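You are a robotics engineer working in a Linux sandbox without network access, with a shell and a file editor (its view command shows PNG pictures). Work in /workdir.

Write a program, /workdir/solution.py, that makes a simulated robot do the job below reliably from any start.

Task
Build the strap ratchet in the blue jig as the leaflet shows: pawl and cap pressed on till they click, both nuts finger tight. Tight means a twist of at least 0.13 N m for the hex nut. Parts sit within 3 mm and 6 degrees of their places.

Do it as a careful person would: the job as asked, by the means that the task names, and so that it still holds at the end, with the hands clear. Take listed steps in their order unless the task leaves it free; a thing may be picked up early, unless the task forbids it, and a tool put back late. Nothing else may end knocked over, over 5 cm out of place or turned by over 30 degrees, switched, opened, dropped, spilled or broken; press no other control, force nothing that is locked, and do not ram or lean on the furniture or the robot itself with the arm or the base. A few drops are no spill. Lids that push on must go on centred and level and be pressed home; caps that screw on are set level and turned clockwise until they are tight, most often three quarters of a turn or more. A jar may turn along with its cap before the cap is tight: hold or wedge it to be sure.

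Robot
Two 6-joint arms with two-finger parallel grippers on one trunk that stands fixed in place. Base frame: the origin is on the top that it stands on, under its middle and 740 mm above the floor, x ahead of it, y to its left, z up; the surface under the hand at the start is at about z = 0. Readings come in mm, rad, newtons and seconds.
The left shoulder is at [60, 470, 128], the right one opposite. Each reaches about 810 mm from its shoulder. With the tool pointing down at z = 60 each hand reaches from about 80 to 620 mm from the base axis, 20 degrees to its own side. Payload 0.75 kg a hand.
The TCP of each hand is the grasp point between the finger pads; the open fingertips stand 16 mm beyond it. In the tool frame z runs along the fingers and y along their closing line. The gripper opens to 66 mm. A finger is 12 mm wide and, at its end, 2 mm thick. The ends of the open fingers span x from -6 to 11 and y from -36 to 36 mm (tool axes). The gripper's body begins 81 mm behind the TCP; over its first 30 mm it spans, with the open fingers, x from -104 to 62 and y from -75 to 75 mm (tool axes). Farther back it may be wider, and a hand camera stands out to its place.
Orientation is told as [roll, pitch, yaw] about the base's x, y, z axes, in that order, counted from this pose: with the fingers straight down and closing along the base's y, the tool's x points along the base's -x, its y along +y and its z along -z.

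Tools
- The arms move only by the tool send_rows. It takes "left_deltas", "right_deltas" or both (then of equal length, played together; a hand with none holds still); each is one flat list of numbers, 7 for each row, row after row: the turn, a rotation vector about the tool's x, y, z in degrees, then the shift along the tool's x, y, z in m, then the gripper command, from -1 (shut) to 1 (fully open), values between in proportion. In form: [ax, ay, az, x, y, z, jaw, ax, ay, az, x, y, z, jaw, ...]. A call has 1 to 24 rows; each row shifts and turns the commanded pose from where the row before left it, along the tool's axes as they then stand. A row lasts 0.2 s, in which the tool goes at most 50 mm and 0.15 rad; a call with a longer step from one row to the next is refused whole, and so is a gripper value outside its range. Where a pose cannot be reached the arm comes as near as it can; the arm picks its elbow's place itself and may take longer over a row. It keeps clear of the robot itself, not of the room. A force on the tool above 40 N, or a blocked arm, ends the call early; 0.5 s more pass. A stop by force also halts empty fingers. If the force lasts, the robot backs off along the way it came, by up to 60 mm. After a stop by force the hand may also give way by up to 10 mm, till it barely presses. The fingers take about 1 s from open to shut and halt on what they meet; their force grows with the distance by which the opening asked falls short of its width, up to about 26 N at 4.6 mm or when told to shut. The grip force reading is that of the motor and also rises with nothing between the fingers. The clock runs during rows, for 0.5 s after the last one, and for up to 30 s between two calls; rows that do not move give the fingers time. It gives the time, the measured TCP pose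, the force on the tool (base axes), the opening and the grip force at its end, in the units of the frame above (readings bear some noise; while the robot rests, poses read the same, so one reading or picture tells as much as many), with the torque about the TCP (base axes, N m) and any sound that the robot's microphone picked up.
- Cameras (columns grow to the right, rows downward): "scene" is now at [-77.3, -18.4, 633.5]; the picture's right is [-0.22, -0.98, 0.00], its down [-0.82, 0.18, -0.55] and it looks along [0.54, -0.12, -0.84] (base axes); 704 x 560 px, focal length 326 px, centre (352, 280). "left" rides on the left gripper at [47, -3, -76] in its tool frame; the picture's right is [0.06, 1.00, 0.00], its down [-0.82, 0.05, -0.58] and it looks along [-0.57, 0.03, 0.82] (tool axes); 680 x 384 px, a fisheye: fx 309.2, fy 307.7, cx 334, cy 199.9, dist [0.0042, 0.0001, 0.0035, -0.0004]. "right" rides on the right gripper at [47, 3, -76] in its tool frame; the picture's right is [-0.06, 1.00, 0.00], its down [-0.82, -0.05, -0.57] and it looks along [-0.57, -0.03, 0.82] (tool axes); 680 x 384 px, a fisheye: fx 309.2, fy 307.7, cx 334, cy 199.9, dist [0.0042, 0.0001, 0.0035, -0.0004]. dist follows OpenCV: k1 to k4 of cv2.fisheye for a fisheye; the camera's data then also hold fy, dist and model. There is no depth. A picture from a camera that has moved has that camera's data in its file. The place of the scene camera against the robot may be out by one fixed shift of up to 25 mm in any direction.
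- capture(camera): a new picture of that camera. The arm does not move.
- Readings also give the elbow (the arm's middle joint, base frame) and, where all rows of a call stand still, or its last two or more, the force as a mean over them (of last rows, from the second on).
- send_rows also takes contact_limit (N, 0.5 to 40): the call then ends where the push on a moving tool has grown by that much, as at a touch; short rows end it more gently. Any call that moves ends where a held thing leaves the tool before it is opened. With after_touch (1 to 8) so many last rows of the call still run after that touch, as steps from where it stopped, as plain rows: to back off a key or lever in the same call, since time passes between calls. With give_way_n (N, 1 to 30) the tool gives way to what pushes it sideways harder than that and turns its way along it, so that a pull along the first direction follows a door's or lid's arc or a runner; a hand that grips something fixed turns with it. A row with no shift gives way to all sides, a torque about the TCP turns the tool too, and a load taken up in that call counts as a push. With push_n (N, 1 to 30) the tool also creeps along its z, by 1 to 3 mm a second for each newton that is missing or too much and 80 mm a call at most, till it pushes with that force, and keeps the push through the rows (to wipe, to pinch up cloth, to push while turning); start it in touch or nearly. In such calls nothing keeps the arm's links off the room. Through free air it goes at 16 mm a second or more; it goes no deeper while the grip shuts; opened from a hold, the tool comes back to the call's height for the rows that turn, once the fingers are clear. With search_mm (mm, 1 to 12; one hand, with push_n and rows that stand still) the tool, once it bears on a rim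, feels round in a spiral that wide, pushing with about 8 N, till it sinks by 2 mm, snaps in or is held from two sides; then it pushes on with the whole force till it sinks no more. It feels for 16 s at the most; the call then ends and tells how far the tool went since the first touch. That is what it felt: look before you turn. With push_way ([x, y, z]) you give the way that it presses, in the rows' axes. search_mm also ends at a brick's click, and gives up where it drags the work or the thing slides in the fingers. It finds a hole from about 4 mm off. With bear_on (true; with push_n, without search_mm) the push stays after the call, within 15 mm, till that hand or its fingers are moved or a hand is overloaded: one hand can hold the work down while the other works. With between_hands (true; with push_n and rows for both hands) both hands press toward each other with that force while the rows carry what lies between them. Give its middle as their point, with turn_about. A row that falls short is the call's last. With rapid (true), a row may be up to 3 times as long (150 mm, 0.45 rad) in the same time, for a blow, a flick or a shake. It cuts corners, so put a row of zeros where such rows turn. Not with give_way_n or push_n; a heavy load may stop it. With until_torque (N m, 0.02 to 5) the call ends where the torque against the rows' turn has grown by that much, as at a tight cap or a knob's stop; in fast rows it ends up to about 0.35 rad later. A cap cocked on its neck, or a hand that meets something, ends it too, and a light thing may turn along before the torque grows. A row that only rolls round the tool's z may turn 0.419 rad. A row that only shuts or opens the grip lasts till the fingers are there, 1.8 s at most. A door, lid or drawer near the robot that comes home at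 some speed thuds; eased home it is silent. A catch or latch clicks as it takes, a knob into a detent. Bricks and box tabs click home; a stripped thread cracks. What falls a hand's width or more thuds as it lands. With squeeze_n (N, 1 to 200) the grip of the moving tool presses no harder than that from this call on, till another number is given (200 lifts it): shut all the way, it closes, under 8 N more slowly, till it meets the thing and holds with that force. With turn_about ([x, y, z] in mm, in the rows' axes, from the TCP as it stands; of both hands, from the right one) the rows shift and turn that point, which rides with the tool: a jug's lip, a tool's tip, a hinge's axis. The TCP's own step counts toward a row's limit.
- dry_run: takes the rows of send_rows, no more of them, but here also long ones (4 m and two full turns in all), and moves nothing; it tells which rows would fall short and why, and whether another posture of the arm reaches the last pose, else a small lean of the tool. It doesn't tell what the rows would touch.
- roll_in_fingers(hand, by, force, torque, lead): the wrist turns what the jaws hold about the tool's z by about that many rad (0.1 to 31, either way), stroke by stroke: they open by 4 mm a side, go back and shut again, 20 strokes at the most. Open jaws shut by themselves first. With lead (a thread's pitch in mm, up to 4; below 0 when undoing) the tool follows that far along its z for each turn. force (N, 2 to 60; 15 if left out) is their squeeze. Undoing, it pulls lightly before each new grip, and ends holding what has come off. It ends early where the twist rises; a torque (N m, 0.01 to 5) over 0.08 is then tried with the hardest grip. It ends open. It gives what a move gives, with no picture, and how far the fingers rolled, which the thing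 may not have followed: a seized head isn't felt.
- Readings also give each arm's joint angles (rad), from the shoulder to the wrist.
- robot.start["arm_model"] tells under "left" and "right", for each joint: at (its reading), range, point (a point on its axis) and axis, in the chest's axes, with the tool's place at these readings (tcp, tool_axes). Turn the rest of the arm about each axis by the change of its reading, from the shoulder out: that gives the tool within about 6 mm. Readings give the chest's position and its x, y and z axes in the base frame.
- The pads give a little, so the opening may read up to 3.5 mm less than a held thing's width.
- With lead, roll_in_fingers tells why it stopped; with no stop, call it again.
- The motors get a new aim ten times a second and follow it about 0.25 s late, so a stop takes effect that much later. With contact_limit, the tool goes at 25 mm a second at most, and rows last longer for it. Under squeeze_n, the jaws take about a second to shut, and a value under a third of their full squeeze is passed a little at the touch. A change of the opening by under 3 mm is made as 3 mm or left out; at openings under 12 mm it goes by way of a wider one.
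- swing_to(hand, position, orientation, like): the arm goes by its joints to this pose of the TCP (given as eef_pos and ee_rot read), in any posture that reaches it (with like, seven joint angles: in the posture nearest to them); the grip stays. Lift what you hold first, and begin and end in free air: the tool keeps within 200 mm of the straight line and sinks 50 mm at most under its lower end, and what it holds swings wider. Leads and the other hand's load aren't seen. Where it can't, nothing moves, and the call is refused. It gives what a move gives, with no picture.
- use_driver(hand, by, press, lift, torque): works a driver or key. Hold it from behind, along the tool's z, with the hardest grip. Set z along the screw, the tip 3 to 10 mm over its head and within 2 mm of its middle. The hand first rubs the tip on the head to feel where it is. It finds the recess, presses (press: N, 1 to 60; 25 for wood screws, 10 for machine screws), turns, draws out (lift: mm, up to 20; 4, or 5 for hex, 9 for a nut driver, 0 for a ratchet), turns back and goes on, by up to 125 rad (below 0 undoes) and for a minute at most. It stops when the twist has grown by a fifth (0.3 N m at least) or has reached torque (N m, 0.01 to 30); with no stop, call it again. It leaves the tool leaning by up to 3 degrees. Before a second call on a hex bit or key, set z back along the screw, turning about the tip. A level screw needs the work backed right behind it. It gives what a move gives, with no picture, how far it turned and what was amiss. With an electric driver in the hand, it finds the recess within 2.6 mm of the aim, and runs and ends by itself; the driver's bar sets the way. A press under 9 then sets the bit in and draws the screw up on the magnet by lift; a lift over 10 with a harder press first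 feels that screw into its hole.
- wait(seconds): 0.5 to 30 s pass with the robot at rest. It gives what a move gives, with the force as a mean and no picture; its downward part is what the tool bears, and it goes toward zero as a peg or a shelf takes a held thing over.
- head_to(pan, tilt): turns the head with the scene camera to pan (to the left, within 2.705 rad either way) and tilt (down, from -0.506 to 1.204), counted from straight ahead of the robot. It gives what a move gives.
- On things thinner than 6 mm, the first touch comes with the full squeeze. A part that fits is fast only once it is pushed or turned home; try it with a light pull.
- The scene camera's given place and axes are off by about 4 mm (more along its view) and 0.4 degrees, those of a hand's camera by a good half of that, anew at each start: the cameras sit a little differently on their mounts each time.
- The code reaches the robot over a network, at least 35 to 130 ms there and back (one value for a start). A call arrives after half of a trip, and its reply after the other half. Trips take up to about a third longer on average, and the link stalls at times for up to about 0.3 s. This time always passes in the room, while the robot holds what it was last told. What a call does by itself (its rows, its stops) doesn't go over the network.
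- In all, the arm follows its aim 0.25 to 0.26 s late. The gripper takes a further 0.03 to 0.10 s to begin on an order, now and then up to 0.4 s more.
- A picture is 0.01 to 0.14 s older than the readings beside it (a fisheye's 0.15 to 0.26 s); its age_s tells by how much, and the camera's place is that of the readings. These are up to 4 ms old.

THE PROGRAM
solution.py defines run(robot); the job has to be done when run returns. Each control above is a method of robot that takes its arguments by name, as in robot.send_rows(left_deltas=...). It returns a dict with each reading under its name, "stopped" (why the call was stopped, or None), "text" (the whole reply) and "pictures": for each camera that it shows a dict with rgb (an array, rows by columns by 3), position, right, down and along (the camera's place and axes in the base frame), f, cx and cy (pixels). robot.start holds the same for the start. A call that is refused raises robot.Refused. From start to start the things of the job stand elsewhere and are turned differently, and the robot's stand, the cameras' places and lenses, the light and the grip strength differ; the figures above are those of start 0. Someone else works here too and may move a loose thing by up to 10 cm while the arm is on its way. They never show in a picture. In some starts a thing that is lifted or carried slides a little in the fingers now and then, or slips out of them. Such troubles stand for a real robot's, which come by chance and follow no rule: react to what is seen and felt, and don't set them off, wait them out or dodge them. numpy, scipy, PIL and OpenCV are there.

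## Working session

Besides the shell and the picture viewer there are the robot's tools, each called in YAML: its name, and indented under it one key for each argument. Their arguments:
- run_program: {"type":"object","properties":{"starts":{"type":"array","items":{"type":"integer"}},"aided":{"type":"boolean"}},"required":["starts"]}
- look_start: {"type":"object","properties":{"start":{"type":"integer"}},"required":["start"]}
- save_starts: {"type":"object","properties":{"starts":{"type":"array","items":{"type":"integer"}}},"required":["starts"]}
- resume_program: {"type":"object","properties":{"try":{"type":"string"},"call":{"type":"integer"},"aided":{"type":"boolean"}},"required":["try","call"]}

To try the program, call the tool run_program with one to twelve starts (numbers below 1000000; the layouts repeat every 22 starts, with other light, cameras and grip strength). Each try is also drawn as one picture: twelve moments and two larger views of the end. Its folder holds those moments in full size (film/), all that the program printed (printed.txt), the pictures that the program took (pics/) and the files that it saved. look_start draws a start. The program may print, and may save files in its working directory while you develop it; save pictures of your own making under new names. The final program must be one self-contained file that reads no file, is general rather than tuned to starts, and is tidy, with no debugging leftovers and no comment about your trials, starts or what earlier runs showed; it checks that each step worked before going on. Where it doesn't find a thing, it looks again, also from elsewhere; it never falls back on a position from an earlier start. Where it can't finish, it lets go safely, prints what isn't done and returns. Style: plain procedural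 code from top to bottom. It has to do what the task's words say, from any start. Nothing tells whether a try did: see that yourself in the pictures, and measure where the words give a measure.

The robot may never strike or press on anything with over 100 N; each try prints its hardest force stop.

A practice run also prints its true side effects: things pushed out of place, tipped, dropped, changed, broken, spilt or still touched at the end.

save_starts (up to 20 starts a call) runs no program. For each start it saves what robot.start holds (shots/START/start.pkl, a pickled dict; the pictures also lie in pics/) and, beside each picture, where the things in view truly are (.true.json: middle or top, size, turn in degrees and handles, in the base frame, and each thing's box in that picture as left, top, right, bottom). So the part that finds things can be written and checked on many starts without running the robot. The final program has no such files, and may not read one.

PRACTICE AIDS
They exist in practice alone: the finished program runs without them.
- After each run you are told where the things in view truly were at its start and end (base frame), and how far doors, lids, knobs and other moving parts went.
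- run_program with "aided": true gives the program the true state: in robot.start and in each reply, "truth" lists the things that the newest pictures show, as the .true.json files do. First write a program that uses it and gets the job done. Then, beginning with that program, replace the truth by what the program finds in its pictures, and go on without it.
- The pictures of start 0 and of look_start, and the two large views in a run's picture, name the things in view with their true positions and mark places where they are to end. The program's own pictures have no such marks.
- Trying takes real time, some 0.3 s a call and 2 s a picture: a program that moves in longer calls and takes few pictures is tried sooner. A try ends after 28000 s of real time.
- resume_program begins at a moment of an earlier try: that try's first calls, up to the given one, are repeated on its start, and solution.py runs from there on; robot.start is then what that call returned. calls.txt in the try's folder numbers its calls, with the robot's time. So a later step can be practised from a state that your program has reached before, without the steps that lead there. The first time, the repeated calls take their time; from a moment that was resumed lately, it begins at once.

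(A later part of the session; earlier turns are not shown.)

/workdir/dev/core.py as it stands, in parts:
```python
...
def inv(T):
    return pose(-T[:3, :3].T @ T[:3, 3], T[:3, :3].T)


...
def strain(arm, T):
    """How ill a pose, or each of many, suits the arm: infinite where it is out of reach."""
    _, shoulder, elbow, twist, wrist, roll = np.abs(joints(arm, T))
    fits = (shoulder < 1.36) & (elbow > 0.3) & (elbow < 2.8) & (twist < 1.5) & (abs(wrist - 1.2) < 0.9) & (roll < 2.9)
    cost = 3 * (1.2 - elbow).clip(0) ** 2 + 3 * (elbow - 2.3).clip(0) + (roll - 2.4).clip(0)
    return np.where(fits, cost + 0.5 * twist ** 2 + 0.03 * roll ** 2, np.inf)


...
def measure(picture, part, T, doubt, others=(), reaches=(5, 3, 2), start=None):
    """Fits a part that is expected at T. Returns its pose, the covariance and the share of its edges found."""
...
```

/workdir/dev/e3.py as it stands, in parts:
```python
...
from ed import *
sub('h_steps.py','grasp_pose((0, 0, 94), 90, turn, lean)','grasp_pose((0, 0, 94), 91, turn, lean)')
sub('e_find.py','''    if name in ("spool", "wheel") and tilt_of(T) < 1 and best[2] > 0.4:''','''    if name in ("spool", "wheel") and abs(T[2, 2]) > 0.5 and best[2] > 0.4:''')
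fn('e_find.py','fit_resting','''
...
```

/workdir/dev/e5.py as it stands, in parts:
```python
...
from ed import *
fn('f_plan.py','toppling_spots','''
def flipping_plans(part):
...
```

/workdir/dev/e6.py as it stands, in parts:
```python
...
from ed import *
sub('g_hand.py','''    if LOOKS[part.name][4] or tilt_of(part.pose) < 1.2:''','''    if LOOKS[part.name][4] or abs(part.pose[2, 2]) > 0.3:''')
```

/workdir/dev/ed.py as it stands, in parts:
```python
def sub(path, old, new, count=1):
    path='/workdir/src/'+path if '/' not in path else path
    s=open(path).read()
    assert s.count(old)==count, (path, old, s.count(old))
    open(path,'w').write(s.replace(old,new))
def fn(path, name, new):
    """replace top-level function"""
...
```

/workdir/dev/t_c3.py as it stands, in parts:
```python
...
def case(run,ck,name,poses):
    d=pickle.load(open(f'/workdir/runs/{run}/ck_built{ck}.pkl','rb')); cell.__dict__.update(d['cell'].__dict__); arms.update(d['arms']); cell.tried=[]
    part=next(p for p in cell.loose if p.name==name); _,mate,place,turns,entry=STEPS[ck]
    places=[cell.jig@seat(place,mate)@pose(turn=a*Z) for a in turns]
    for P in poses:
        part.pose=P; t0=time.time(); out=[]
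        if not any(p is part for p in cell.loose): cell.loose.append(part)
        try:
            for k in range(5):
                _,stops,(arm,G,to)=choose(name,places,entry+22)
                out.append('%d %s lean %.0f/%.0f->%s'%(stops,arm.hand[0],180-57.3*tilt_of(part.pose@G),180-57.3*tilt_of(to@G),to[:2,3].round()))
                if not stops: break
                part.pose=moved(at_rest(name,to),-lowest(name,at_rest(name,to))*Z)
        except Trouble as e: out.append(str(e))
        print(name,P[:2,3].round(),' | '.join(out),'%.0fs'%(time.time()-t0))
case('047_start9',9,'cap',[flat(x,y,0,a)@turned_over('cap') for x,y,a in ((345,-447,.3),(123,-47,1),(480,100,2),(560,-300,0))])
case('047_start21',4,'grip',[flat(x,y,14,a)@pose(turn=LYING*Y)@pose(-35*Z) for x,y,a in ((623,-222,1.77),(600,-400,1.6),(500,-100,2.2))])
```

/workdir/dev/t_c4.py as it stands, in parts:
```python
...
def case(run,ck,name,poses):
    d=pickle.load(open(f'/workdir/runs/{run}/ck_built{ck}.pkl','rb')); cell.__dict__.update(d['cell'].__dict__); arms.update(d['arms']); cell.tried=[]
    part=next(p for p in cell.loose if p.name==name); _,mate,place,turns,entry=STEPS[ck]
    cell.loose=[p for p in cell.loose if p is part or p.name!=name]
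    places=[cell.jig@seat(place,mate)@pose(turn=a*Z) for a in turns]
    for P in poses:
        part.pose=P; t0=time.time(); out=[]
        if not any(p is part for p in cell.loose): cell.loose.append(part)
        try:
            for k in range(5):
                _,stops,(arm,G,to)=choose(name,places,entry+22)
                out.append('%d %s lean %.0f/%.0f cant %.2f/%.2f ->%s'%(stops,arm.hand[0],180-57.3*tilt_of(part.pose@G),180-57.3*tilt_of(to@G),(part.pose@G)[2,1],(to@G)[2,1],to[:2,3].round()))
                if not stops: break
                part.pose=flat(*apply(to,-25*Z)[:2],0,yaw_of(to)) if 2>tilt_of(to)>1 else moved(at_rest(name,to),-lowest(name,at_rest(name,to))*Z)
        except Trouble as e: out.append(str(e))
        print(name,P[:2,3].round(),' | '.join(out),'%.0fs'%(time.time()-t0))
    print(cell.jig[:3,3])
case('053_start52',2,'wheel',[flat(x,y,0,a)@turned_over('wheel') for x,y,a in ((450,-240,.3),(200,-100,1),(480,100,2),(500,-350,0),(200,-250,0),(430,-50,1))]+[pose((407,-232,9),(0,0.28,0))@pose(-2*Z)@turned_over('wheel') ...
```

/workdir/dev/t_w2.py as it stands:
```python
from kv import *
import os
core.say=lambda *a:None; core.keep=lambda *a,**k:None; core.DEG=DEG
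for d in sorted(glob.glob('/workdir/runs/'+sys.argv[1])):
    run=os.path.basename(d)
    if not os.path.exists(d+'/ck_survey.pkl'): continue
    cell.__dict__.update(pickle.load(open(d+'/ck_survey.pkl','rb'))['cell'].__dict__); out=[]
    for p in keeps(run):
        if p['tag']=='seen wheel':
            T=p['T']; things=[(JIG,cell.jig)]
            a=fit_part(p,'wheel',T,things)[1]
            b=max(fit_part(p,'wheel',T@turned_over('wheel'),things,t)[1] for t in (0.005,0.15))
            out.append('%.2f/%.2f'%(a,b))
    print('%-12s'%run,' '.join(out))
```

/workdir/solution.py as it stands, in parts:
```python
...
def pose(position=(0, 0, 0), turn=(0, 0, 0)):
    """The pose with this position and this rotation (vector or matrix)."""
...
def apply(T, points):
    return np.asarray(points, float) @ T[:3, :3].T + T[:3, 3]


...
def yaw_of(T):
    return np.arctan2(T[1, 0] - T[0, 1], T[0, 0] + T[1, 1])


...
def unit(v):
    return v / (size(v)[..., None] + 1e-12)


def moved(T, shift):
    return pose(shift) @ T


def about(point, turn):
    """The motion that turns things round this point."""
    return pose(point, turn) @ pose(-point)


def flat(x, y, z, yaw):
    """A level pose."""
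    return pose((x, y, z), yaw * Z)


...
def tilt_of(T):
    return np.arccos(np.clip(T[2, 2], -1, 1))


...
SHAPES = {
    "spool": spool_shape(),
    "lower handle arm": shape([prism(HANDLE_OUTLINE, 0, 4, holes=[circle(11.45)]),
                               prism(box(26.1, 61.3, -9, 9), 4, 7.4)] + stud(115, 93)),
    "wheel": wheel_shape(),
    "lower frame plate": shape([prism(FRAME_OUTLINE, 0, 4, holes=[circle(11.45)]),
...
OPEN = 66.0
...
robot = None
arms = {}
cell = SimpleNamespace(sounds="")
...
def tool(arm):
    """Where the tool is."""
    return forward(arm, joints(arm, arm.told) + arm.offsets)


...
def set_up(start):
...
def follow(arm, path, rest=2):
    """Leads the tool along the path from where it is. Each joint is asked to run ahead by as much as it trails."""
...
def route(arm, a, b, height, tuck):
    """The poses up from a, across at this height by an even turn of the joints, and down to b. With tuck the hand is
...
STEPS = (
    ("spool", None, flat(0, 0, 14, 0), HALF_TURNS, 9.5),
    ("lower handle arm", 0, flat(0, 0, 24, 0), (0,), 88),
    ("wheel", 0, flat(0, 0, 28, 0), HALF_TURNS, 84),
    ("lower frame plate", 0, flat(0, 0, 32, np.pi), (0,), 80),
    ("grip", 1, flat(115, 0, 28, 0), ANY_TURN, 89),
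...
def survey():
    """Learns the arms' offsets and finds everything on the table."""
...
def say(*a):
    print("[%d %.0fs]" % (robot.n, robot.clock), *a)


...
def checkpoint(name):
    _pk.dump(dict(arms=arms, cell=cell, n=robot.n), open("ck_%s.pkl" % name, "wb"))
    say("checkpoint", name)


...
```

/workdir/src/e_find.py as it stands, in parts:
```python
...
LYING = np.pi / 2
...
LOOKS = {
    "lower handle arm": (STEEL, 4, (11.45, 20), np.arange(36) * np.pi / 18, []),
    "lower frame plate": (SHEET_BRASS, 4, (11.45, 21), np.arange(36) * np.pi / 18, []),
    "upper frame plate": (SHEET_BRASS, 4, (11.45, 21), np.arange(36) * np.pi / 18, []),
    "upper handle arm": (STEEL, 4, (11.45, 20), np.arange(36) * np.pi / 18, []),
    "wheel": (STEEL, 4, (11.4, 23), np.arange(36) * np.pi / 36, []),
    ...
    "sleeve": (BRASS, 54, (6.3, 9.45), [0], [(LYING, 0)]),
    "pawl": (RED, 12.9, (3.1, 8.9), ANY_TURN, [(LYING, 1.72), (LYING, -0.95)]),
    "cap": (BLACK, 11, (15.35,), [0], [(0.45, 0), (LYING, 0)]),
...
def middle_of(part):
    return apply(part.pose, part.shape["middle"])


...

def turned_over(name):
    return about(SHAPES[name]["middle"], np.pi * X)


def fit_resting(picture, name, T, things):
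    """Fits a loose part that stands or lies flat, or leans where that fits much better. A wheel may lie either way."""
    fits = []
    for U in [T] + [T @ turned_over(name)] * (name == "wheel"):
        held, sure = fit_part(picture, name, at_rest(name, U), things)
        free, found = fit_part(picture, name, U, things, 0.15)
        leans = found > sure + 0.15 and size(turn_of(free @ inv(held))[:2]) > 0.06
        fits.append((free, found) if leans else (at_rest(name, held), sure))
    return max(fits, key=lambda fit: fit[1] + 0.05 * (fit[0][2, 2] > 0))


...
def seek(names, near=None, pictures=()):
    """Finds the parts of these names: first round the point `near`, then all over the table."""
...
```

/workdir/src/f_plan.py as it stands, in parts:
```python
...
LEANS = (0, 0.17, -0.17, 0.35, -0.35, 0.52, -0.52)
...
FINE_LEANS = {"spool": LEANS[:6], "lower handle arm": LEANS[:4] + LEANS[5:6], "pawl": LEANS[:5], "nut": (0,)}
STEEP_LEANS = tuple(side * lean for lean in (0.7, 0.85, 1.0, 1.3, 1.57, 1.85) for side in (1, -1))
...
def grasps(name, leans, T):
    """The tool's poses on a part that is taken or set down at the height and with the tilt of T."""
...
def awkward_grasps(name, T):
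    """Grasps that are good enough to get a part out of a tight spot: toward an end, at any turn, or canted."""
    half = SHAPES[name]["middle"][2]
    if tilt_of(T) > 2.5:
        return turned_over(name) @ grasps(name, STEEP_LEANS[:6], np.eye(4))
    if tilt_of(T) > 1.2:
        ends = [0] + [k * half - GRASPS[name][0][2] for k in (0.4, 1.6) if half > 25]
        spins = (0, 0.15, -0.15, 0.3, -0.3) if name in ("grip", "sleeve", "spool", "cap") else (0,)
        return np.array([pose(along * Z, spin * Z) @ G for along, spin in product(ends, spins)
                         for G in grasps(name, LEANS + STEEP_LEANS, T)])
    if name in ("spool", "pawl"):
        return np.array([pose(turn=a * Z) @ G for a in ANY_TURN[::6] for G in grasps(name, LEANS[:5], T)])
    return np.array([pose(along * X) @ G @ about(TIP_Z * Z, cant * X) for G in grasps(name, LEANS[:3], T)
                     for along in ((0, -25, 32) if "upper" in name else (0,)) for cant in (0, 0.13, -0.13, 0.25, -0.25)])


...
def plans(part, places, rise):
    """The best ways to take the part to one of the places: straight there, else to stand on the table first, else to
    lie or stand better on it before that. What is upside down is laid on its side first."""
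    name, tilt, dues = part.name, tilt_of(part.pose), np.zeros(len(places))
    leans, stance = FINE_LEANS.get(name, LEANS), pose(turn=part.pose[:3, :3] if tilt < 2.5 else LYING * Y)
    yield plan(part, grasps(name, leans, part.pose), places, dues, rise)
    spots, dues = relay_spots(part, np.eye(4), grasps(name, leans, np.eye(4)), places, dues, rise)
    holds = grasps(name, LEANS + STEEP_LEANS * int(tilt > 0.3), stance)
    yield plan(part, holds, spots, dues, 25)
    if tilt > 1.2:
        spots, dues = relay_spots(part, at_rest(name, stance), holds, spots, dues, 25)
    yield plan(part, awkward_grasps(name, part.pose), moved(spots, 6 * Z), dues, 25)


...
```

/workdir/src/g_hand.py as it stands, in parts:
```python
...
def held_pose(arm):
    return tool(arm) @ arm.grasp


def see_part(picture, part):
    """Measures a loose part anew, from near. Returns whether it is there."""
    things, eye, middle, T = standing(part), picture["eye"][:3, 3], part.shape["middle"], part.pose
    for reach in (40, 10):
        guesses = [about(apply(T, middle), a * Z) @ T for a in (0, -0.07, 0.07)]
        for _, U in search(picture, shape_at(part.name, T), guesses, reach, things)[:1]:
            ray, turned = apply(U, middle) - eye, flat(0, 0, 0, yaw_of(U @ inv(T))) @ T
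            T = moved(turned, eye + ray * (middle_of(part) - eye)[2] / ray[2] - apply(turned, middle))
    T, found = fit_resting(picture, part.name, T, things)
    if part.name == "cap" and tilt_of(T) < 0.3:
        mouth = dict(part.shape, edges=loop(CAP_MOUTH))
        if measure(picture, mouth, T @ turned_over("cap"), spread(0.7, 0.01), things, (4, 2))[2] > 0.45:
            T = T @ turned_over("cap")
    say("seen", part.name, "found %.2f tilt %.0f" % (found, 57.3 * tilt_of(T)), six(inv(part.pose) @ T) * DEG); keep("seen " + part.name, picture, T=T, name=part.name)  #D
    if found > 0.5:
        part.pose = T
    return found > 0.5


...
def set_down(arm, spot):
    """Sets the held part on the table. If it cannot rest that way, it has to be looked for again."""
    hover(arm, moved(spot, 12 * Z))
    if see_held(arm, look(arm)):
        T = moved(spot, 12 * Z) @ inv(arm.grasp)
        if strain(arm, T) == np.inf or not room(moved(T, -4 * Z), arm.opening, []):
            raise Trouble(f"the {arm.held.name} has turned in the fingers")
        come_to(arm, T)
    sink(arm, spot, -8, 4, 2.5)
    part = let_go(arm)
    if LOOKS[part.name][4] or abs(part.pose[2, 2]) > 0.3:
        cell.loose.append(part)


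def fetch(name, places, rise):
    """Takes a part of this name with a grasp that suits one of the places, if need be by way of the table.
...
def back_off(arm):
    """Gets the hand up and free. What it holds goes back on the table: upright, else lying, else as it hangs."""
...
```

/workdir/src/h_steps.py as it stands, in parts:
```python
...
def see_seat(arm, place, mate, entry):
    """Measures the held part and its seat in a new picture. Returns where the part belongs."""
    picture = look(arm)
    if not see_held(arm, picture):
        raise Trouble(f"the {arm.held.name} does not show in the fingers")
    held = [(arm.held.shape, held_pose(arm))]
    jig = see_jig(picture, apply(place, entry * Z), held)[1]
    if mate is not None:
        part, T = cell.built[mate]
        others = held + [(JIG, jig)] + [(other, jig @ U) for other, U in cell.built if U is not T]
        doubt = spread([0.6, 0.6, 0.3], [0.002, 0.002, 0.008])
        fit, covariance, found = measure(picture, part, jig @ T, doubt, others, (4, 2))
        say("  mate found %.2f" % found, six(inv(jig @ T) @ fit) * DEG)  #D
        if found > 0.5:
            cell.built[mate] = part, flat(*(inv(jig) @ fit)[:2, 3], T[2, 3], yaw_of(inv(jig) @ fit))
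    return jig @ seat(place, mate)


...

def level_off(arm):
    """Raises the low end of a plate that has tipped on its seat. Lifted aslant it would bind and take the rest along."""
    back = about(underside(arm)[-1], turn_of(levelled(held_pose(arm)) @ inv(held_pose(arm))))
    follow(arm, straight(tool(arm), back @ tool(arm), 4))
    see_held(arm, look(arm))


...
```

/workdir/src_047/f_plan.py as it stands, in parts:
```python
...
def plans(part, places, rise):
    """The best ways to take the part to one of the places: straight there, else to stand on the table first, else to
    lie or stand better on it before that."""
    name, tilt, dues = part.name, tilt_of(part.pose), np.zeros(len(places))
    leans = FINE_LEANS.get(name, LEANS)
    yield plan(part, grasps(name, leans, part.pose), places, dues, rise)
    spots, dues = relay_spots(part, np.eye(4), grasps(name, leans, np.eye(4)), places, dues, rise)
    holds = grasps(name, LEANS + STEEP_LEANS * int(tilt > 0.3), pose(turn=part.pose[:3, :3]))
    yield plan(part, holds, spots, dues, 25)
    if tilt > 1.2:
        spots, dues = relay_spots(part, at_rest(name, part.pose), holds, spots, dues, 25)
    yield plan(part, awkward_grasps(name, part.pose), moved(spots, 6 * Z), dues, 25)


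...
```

```bash
cd /workdir/dev; cat stat7.py; for d in ../runs/053_* ../runs/045_* ../runs/044_*; do echo -n "$(basename $d) "; awk '/===== upper frame plate stops 0/{s=$0; gsub(/.*stops 0 /,"",s); gsub(/from.*lean/,"lean",s); line=s; on=1} on&&/\] put /{p++} /checkpoint built7/{on=0; print line, "puts", p; exit}' $d/log.txt | tr -s ' '; done | grep puts | cut -c1-130
```

```text
import glob,re,sys,collections
P=collections.defaultdict(collections.Counter); bad=collections.defaultdict(list)
for d in sorted(sum((glob.glob('/workdir/runs/%s_*'%r) for r in sys.argv[1:]),[])):
    name=None;last=None
    for l in open(d+'/log.txt'):
        m=re.search(r'===== (.*?) stops \d (\w)',l)
        if m or 'checkpoint built' in l:
            if last is not None:
                P[name][last]+=1
                if last>0 and 'upper' in name: bad[name].append(d[-10:].replace('_start','/')+hand+str(last))
            last=None
            if m: name,hand=m.group(1),m.group(2)
        m=re.search(r'\] put (\d)',l)
        if m: last=int(m.group(1))
for n in P: print('%-18s'%n,sorted(P[n].items()),' '.join(bad[n]))
053_start51 left lean -0 turn 180 to [346. 100. 93.] [-0.85 0.51 1.37 -0. 1.26 0.72] puts 1
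053_start52 053_start53 left lean 10 turn 180 to [350. 3. 92.] [-0.93 0.68 1.1 -0.11 1.22 0.68] puts 1
053_start54 left lean 10 turn 180 to [299. -49. 93.] [-1.07 0.74 1. -0.08 1.25 0.51] puts 1
053_start55 left lean 10 turn 180 to [345. 2. 92.] [-0.94 0.68 1.11 -0.11 1.22 0.69] puts 1
053_start56 left lean -0 turn 180 to [353. 47. 92.] [-0.91 0.66 1.13 -0. 1.35 0.68] puts 2
053_start57 left lean -0 turn 180 to [348. 46. 92.] [-0.92 0.65 1.14 0. 1.35 0.67] puts 2
053_start58 left lean -0 turn 180 to [351. 103. 94.] [-0.84 0.51 1.36 0. 1.27 0.71] puts 3
053_start59 left lean 10 turn 180 to [299. -50. 91.] [-1.07 0.74 1. -0.09 1.25 0.53] puts 1
053_start60 left lean 10 turn 180 to [306. -50. 92.] [-1.06 0.76 0.97 -0.09 1.26 0.54] puts 1
053_start61 left lean 10 turn 180 to [349. 3. 91.] [-0.93 0.68 1.11 -0.11 1.22 0.66] puts 2
053_start62 right lean 10 turn 0 to [ 347. -104. 92.] [ 0.92 0.64 1.16 0.11 1.21 -0.66] puts 4
045_start39 left lean 10 turn 180 to [349. 1. 91.] [-0.93 0.68 1.11 -0.11 1.22 0.67] puts 1
045_start40 left lean 30 turn 180 to [ 348. -104. 91.] [-0.97 0.81 0.96 -0.36 0.96 0.76] puts 1
045_start41 left lean -0 turn 180 to [357. 100. 92.] [-0.83 0.53 1.33 0. 1.27 0.75] puts 1
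045_start42 left lean 10 turn 180 to [354. 1. 90.] [-0.93 0.69 1.09 -0.11 1.22 0.68] puts 1
045_start43 left lean -0 turn 180 to [355. 107. 90.] [-0.83 0.52 1.37 -0. 1.26 0.75] puts 1
045_start44 left lean 20 turn 180 to [ 247. -101. 92.] [-1.18 0.72 1.07 -0.16 1.03 0.46] puts 1
045_start45 left lean -0 turn 180 to [300. 100. 92.] [-0.94 0.42 1.5 0. 1.22 0.64] puts 4
045_start46 left lean -0 turn 180 to [345. 46. 92.] [-0.93 0.65 1.15 0. 1.34 0.65] puts 1
045_start47 left lean -0 turn 180 to [349. 100. 91.] [-0.85 0.52 1.36 0. 1.26 0.73] puts 1
045_start48 left lean 10 turn 180 to [356. -7. 93.] [-0.93 0.73 1.02 -0.11 1.26 0.7 ] puts 1
045_start49 left lean -0 turn 180 to [351. 100. 90.] [-0.85 0.52 1.36 0. 1.26 0.72] puts 1
045_start50 left lean 10 turn 180 to [354. -1. 92.] [-0.93 0.7 1.07 -0.11 1.24 0.68] puts 2
044_start2 left lean -0 turn 180 to [346. 46. 93.] [-0.93 0.65 1.15 0. 1.34 0.66] puts 2
044_start22 left lean 20 turn 180 to [ 247. -102. 91.] [-1.18 0.72 1.07 -0.15 1.03 0.45] puts 1
044_start25 left lean -0 turn 180 to [349. 100. 91.] [-0.85 0.52 1.36 0. 1.26 0.74] puts 1
044_start26 left lean 10 turn 180 to [358. -8. 92.] [-0.93 0.73 1.02 -0.11 1.26 0.7 ] puts 1
044_start28 044_start29 044_start31 left lean 10 turn 180 to [349. 3. 92.] [-0.93 0.68 1.11 -0.11 1.22 0.67] puts 1
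044_start32 left lean 10 turn 180 to [300. -49. 93.] [-1.07 0.74 1. -0.09 1.25 0.52] puts 1
044_start33 left lean 10 turn 180 to [346. -0. 92.] [-0.94 0.68 1.1 -0.11 1.23 0.66] puts 8
044_start35 left lean -0 turn 180 to [349. 47. 90.] [-0.92 0.66 1.15 -0. 1.34 0.66] puts 1
044_start36 left lean -0 turn 180 to [352. 104. 94.] [-0.84 0.51 1.36 0. 1.27 0.73] puts 1
044_start38 left lean 10 turn 180 to [306. -50. 92.] [-1.06 0.76 0.98 -0.09 1.26 0.54] puts 1
```

```bash
cd /workdir/dev; python3 stat7.py 044 045 046 047 053 | cut -c1-260; cd ..; for r in 053_start56 053_start57 053_start58 053_start61 045_start45 045_start50 044_start33 044_start2; do echo $r; awk '/===== upper frame plate stops 0/{on=1} on&&/\] put /{print "   ",$0} /checkpoint built7/{exit}' runs/$r/log.txt | tr -s ' ' | cut -c1-90; done
```

```text
spool              [(0, 60), (1, 1)] 
lower handle arm   [(0, 34), (1, 23), (2, 2)] 
wheel              [(0, 106), (1, 1)] 
lower frame plate  [(0, 55), (1, 1)] 
grip               [(0, 48), (1, 3)] 
sleeve             [(0, 49), (1, 2)] 
upper frame plate  [(0, 41), (1, 8), (2, 2), (3, 1), (5, 1)] 44/33l5 45/45l3 45/50l1 46/14l1 47/50l1 047/8l1 047/9l1 53/56l1 53/57l1 53/58l2 53/61l1 53/62l2
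upper handle arm   [(0, 39), (1, 5), (3, 2), (5, 1)] 44/22r5 44/22r3 44/32l3 45/40r1 45/47l1 047/3l1 53/54l1 53/60l1
cap                [(0, 43), (1, 2), (2, 1), (5, 35)] 
pawl               [(0, 42), (1, 5)] 
nut                [(0, 75), (1, 9), (2, 3), (3, 1), (5, 1)] 
053_start56
 [296 494s] put 0 [ 0.51 0.14 11.97 0.88 -2.49 0.1 ] pull [1.8 0.8 2.9]
 [309 517s] put 1 [ 0.09 -0.13 0.52 0.83 -0.02 0.07] pull [ 1. -1.5 2. ]
053_start57
 [377 668s] put 0 [ 0.51 -0.33 9.41 1.7 -3.78 -0.05] pull [-0.2 -1.6 4. ]
 [394 698s] put 1 [ 0.1 -0.17 0.77 1.07 -0.11 0.2 ] pull [-0.8 -0.9 -1.7]
053_start58
 [335 555s] put 0 [-0.51 0.27 11.5 1.9 -2.63 -0.06] pull [-0.5 -1.1 0.4]
 [342 566s] put 1 [ 0.1 0.06 0.51 1.91 -3.23 0.36] pull [ 0.3 -1.1 1.8]
 [344 568s] put 2 [ 0.05 0.14 0.01 1.83 -2.85 0.03] pull [ 0.1 -1.3 0.7]
053_start61
 [362 597s] put 0 [-0.37 0.48 9.27 1.44 -3.98 -0.13] pull [ 0.2 -1.4 4.8]
 [381 629s] put 1 [-1.2 -0.39 0.05 0.42 -0.34 -0.19] pull [ 1. 0.1 -4.9]
045_start45
 [318 560s] put 0 [-0.53 -0.09 7.55 1.16 -6.5 -0.03] pull [ 1.7 -1.7 2.7]
 [332 589s] put 1 [-0.09 0.11 7.97 1.12 -6.42 -0.13] pull [ 1.5 -1.9 3.2]
 [348 621s] put 2 [ 0.32 -0.42 -1.84 1.11 -7.23 -0.1 ] pull [ 1.1 -2.5 2.7]
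 [368 655s] put 3 [-0.01 -0.7 0.5 0.44 -0.07 0.39] pull [ 2.3 -1.7 -7.4]
045_start50
 [387 720s] put 0 [ 0.72 -0.52 -0.53 0.74 -3.6 0.1 ] pull [2.9 0.8 3.3]
 [389 722s] put 1 [ 0.55 -0.51 0.79 0.52 0.03 0.14] pull [2.5 1. 1.4]
044_start33
 [364 628s] put 0 [ 0.62 0.16 -3.58 1.18 -12.32 -0.54] pull [-2.7 -0.8 -6.2]
 [513 891s] put 0 [-2.27 0.13 5.98 0.87 -7.87 -1. ] pull [-0.5 1.6 -6.5]
 [523 904s] put 1 [-0.69 -0.08 3.74 0.26 -8. -0.39] pull [ 2. 2.7 -5.1]
 [535 920s] put 2 [-1.64 0.08 6.02 0.96 -7.9 -0.52] pull [ 0.9 2.8 -7.8]
 [547 940s] put 3 [-0.01 -2.05 31.08 -1.16 5.29 -0.52] pull [ 2.8 4.5 -3.2]
 [558 959s] put 4 [ 1.27 -0.3 30.87 -0.82 5.02 -0.96] pull [ 1. 2.8 -2.7]
 [569 978s] put 5 [-2.17 0.28 29.39 -0.78 4.61 -0.8 ] pull [ 0.2 4. -4.7]
 [613 1043s] put 0 [ 0.58 -0.07 0.6 1.2 0.03 -1.01] pull [-0.5 0.4 4.1]
044_start2
 [316 543s] put 0 [-0.2 -0.19 0.84 1.22 0.1 0.04] pull [-2.3 -1.1 -0.1]
 [344 581s] put 0 [ 0.59 -0.39 0.22 1.26 -1.28 0.06] pull [-0.7 -0.6 0.8]
```

```bash
cd /workdir/dev && cat > e7.py <<'E'
import sys; sys.path.insert(0,'/workdir/dev')
from ed import *
sub('h_steps.py','''            level_off(arm)
    raise''','''            level_off(arm)
        if strain(arm, target @ inv(arm.grasp)) == np.inf:
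            break
    raise''')
sub('h_steps.py','fit, covariance, found = measure(picture, part, jig @ T, doubt, others, (4, 2))','fit, _, found = measure(picture, part, jig @ T, doubt, others, (4, 2))')
E
python3 e7.py; cd ..; grep -H "slipped out\|SLID\|has slid" runs/03[7-9]_*/log.txt runs/04[0145]_*/log.txt runs/053_*/log.txt | sed 's/runs.//; s/.log.txt//' | cut -c1-100 | uniq -w 12
```

```text
037_start2:[110 216s] TROUBLE the spool slipped out of the fingers
039_start5:[183 314s] TROUBLE the wheel slipped out of the fingers
040_start11:    raise Trouble(f"the {name} slipped out of the fingers")
041_start22:[591 1015s] TROUBLE the wheel slipped out of the fingers
041_start30:[131 300s] TROUBLE the spool has slid in the fingers
044_start33:[415 729s] SLID
044_start35:[443 714s] TROUBLE the pawl slipped out of the fingers
045_start40:[199 373s] TROUBLE the wheel slipped out of the fingers
045_start44:[231 471s] TROUBLE the wheel slipped out of the fingers
053_start52:[233 530s] TROUBLE the wheel slipped out of the fingers
053_start59:[139 299s] SLID
053_start61:[218 391s] TROUBLE the lower frame plate slipped out of the fingers
```

```bash
cd /workdir; cat trials/d19.py; for r in 039_start5:183 041_start22:591 044_start35:443 045_start40:199 045_start44:231 053_start52:233 053_start61:218 037_start2:110; do run=${r%:*}; n=${r#*:}; echo $run; grep "^ *$((n-1)) \|^ *$n " runs/$run/calls.txt | cut -c1-150; grep "!! $n\|SOUND $n" runs/$run/log.txt | cut -c1-170; done
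```

```text
LAST = 13


def trial():
    rng = np.random.default_rng(int(abs(robot.start["left_eef_pos"][0] * 10 + robot.start["right_force"][0] * 1000)))
    real_put, done = put, set()
    DROP = [k for k in (1, 3, 4, 5, 6, 8, 9, 10, 11) if rng.random() < (0.3 if k < 4 else 0.5)]
    say("DROPS", DROP)

    def dropping_put(arm, place, mate, entry):
        k = len(cell.built)
        if k in DROP and k not in done:
            done.add(k)
            T = moved(cell.jig @ place, (entry + 40) * Z) @ inv(arm.grasp)
            path = route(arm, tool(arm), T, 200, 0)
            cut = int(rng.integers(1, 7))
            follow(arm, path[:cut], rest=0)
            name, arm.held, arm.jaw = arm.held.name, None, OPEN
            follow(arm, path[cut:cut + 2])
            cell.spot = tool(arm)[:3, 3]
            say("DROP", name, cell.spot)
            raise Trouble("dropped")
        return real_put(arm, place, mate, entry)

    real_find = find_missing

    def telling_find():
        real_find()
        name = STEPS[len(cell.built)][0]
        if len(cell.built) in done:
            say("KNOWN", [(middle_of(p).round(), round(57.3 * tilt_of(p.pose))) for p in cell.loose if p.name == name],
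                [(t["centre"], t["tilt"]) for t in robot.truth or () if name.split()[-1] in t["name"] and name.split()[0] in t["name"] and "cap" not in t["name"]])

    real_step = do_step

    def limited_step(*a):
        if len(cell.built) >= LAST:
            raise Failure("enough")
        return real_step(*a)

    globals().update(put=dropping_put, find_missing=telling_find, do_step=limited_step)
    final_run(robot)
039_start5
182 311.9 s send_rows
183 314.2 s send_rows
   !! 183 send_rows stopped in row 6 (left hand): the held thing left the tool; the commanded pose is now the measured one []
041_start22
590 1013.1 s send_rows
591 1014.8 s send_rows
   !! 591 send_rows stopped in row 3 (right hand): the held thing left the tool; the commanded pose is now the measured one []
044_start35
442 710.9 s capture
443 713.9 s send_rows
   !! 443 send_rows stopped in row 8 (left hand): the held thing left the tool; the commanded pose is now the measured one []
045_start40
198 369.5 s capture
199 373.0 s send_rows
   !! 199 send_rows stopped in row 10 (right hand): the held thing left the tool; the commanded pose is now the measured one []
   SOUND 199 heard thud
045_start44
230 469.1 s send_rows
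231 471.2 s send_rows
   !! 231 send_rows stopped in row 6 (right hand): the held thing left the tool; the commanded pose is now the measured one []
053_start52
232 525.5 s capture
233 529.5 s send_rows
   !! 233 send_rows stopped in row 13 (right hand): the held thing left the tool; the commanded pose is now the measured one []
   SOUND 233 heard thud
053_start61
217 389.1 s send_rows
218 391.1 s send_rows
   !! 218 send_rows stopped in row 6 (left hand): the held thing left the tool; the commanded pose is now the measured one []
037_start2
109 213.6 s capture
110 215.7 s send_rows
   !! 110 send_rows stopped in row 7 (right hand): the held thing left the tool; the commanded pose is now the measured one []
```

```bash
cd /workdir/dev && cat > e8.py <<'E'
import sys; sys.path.insert(0,'/workdir/dev')
from ed import *
fn('e_find.py','turned_over','''
def turned_over(name):
    middle = SHAPES[name]["middle"]
    return about(middle, np.pi * unit(middle * [1, 1, 0] + 0.01 * X))
''')
sub('e_find.py','''    """Fits a loose part that stands or lies flat, or leans where that fits much better. A wheel may lie either way."""
    fits = []
    for U in [T] + [T @ turned_over(name)] * (name == "wheel"):''','''    """Fits a loose part that stands or lies flat, or leans where that fits much better. Some look much the same when
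    they are upside down."""
    fits = []
    for U in [T] + [T @ turned_over(name)] * int(name in ("wheel", "pawl") and abs(T[2, 2]) > 0.5):''')
sub('e_find.py','[(LYING, 1.72), (LYING, -0.95)]','[(LYING, 1.72), (LYING, -0.95), (np.pi, 0)]')
sub('f_plan.py','''    leans, stance = FINE_LEANS.get(name, LEANS), pose(turn=part.pose[:3, :3] if tilt < 2.5 else LYING * Y)
''','''    leans = FINE_LEANS.get(name, LEANS)
    stance = pose(turn=part.pose[:3, :3]) if tilt < 2.5 else pose(turn=-LYING * Y) @ pose(turn=np.pi / 12 * Z)
''')
sub('g_hand.py','''    if LOOKS[part.name][4] or abs(part.pose[2, 2]) > 0.3:''','''    if part.name not in ("wheel", "pawl") or abs(part.pose[2, 2]) > 0.3:''')
sub('g_hand.py','If it cannot rest that way, it has to be looked for again.','If it may fall over from there, it has to be looked for again.')
E
python3 e8.py; cat > ../trials/d21.py <<'E'


def trial():
    rng = np.random.default_rng(int(abs(robot.start["left_eef_pos"][0] * 10 + robot.start["right_force"][0] * 1000)))
    set_up(robot.start); survey(); checkpoint("survey")
    current = []

    def finding():
        if not any(p.name == current[0] for p in cell.loose):
            seek(current[:1], cell.spot)
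            say("KNOWN", [(middle_of(p).round(), round(57.3 * tilt_of(p.pose))) for p in cell.loose if p.name == current[0]], told(current[0]))

    def told(name):
        return [(t["centre"], t["tilt"]) for t in robot.truth or () if name.split()[-1] in t["name"] and name.split()[0] in t["name"] and ("cap" in t["name"]) == (name == "cap")]

    globals().update(find_missing=finding)
    for k, drops in PLAN(rng):
        name, mate, place, turns, entry = STEPS[k]
        current[:] = [name]; count = 0; cell.tried = []; troubles = 0; troubled = False
        twins = [p for p in cell.loose if p.name == name][1:]
        for p in twins: p.name = "twin"
        try:
            while troubles < 6:
                try:
                    for each in arms.values() if troubled else ():
                        back_off(each)
                    troubled = False
                    arm, chosen = fetch(name, [cell.jig @ place @ pose(turn=a * Z) for a in turns], entry + 22)
                    if count:
                        say("GOT", name, "tilt %.0f" % (57.3 * tilt_of(held_pose(arm))), told(name))
                        checkpoint("got%d_%d" % (k, count))
                    if count == drops:
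                        back_off(arm); break
                    count += 1; cell.tried = []; troubles = 0
                    path = route(arm, tool(arm), moved(chosen, (entry + 40) * Z) @ inv(arm.grasp), 200, 0)
                    cut = int(rng.integers(1, 8))
                    follow(arm, path[:cut], rest=0)
                    arm.held, arm.jaw = None, OPEN
                    follow(arm, path[cut:cut + 2])
                    cell.spot = tool(arm)[:3, 3]
                    say("DROP", name, cell.spot); checkpoint("drop%d_%d" % (k, count))
                    troubled = True
                except Trouble as trouble:
                    say("TROUBLE", trouble); troubled = True; troubles += 1
            else:
                say("GAVE UP", name, told(name))
        except Failure as failure:
            say("LOST", name, failure)
        for p in twins: p.name = name
        for each in arms.values():
            try: back_off(each)
            except Trouble as trouble: say("TROUBLE", trouble)


def PLAN(rng):
    return [(10, 3), (2, 3), (0, 1), (11, 1), (int(rng.choice([1, 3, 6, 8])), 1)]


globals()["see_around"] = (lambda real: lambda picture, part: twinless(real, picture, part))(see_around)


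def twinless(real, picture, part):
    twins = [p for p in cell.loose if p.name == "twin"]
    for p in twins: p.name = part.name
    real(picture, part)
    for p in twins: p.name = "twin"
E
cd ..; ./mk.sh /workdir/trials/d21.py; python3 dev/names.py solution.py; cd dev; cat > t_c6.py <<'E'
exec(open('t_c4.py').read().split("case('053")[0].replace("part.pose=flat(*apply(to,-25*Z)[:2],0,yaw_of(to)) if 2>tilt_of(to)>1 else moved","part.pose=moved"))
case('047_start9',9,'cap',[flat(x,y,0,a)@turned_over('cap') for x,y,a in ((345,-447,.3),(123,-47,1),(480,100,2),(560,-300,0))])
case('053_start53',10,'pawl',[flat(x,y,0,a)@turned_over('pawl') for x,y,a in ((231,-39,.3),(231,-39,2),(231,-39,4),(480,100,2),(500,-300,0),(500,-300,2),(500,-300,4),(150,-250,1),(150,-250,3))])
E
python3 t_c6.py | cut -c1-220; sed -e 's/seen wheel/seen pawl/; s/.wheel./"pawl"/g' t_w2.py > t_w3.py; python3 t_w3.py '053_*'; python3 t_w3.py '045_*'
```

```text
unused ['_os', 'restore', 'final_run']
cap [ 345. -447.] 2 r lean 40/50 cant -0.00/0.00 ->[ 154. -242.] | 1 r lean 41/49 cant -0.00/0.00 ->[125. -70.] | 0 l lean 20/20 cant 0.00/0.00 ->[351.   2.] 20s
cap [123. -47.] 2 r lean 49/41 cant 0.00/0.00 ->[128. -99.] | 2 r lean 0/0 cant -0.00/-0.00 ->[160.   6.] | 2 l lean 0/0 cant -0.00/-0.00 ->[125. 146.] | 1 l lean 41/49 cant -0.00/0.00 ->[125.   0.] | 0 l lean 20/20 cant
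cap [480. 100.] 2 l lean 49/43 cant 0.00/-0.26 ->[513. 391.] | 1 l lean 50/40 cant -0.00/0.00 ->[510. 420.] | 0 l lean 20/20 cant 0.00/0.00 ->[351.   2.] 21s
cap [ 560. -300.] 2 r lean 49/41 cant 0.00/0.00 ->[ 230. -134.] | 2 r lean 0/0 cant -0.00/-0.00 ->[ 198. -111.] | 1 r lean 41/49 cant -0.00/0.00 ->[125. -70.] | 0 l lean 20/20 cant 0.00/0.00 ->[351.   2.] 24s
[350.52   3.08   1.53]
pawl [231. -39.] no hand can get at the pawl 3s
pawl [231. -39.] 2 r lean 49/48 cant 0.00/0.45 ->[227. -99.] | 1 r lean 41/49 cant -0.00/0.00 ->[115. -38.] | 0 l lean -0/-0 cant 0.00/0.00 ->[354.  58.] 6s
pawl [231. -39.] 2 r lean 49/45 cant 0.00/-0.32 ->[198. -76.] | 1 r lean 41/49 cant -0.00/0.00 ->[115. -38.] | 0 l lean -0/-0 cant 0.00/0.00 ->[354.  58.] 4s
pawl [480. 100.] 2 l lean 49/43 cant 0.00/0.20 ->[510. 356.] | 1 l lean 50/40 cant -0.00/0.00 ->[507. 430.] | 0 l lean -0/-0 cant 0.00/0.00 ->[354.  58.] 7s
pawl [ 500. -300.] 2 r lean 49/45 cant 0.00/-0.32 ->[198. -76.] | 1 r lean 41/49 cant -0.00/0.00 ->[115. -38.] | 0 l lean -0/-0 cant 0.00/0.00 ->[354.  58.] 4s
pawl [ 500. -300.] 2 r lean 49/43 cant 0.00/0.20 ->[ 233. -111.] | 1 r lean 41/49 cant -0.00/0.00 ->[115. -38.] | 0 l lean -0/-0 cant 0.00/0.00 ->[354.  58.] 4s
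pawl [ 500. -300.] 2 r lean 49/48 cant 0.00/0.45 ->[122. -75.] | 1 l lean 50/40 cant -0.00/0.00 ->[128. 151.] | 0 l lean -0/-0 cant 0.00/0.00 ->[354.  58.] 6s
pawl [ 150. -250.] 2 r lean 49/45 cant 0.00/-0.32 ->[ 198. -111.] | 1 r lean 41/49 cant -0.00/0.00 ->[115. -38.] | 0 l lean -0/-0 cant 0.00/0.00 ->[354.  58.] 4s
pawl [ 150. -250.] 2 r lean 49/41 cant 0.00/-0.06 ->[ 233. -111.] | 1 r lean 41/49 cant -0.00/0.00 ->[115. -38.] | 0 l lean -0/-0 cant 0.00/0.00 ->[354.  58.] 4s
[350.64   2.37   1.73]
053_start51  0.88/0.50
053_start52  
053_start53  0.95/0.68
053_start54  0.85/0.52
053_start55  0.97/0.57
053_start56  0.83/0.67 0.85/0.48
053_start57  0.97/0.52
053_start58  0.95/0.46
053_start59  0.91/0.54 0.87/0.54 0.94/0.54
053_start60  0.88/0.52 0.82/0.51
053_start61  0.96/0.53 0.93/0.50
053_start62  0.95/0.55
045_start39  0.98/0.51 0.91/0.48
045_start40  0.52/0.52 0.90/0.57
045_start41  0.96/0.51
045_start42  0.97/0.53 0.93/0.49
045_start43  0.95/0.59 0.94/0.48
045_start44  0.89/0.63
045_start45  0.90/0.51
045_start46  0.92/0.47 0.94/0.49
045_start47  0.97/0.53
045_start48  0.97/0.53
045_start49  0.86/0.51 0.96/0.54
045_start50  
```

```bash
cd /workdir/dev && cat > e9.py <<'E'
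import sys; sys.path.insert(0,'/workdir/dev')
from ed import *
sub('f_plan.py','''        return turned_over(name) @ grasps(name, STEEP_LEANS[:6], np.eye(4))
''','''        holds = turned_over(name) @ grasps(name, STEEP_LEANS[:6], np.eye(4))
        return np.vstack([holds, pose(turn=np.pi * Z) @ holds]) if name == "pawl" else holds
''')
E
python3 e9.py; cd ..; ./mk.sh /workdir/trials/d21.py
```

```text
(no output)
```

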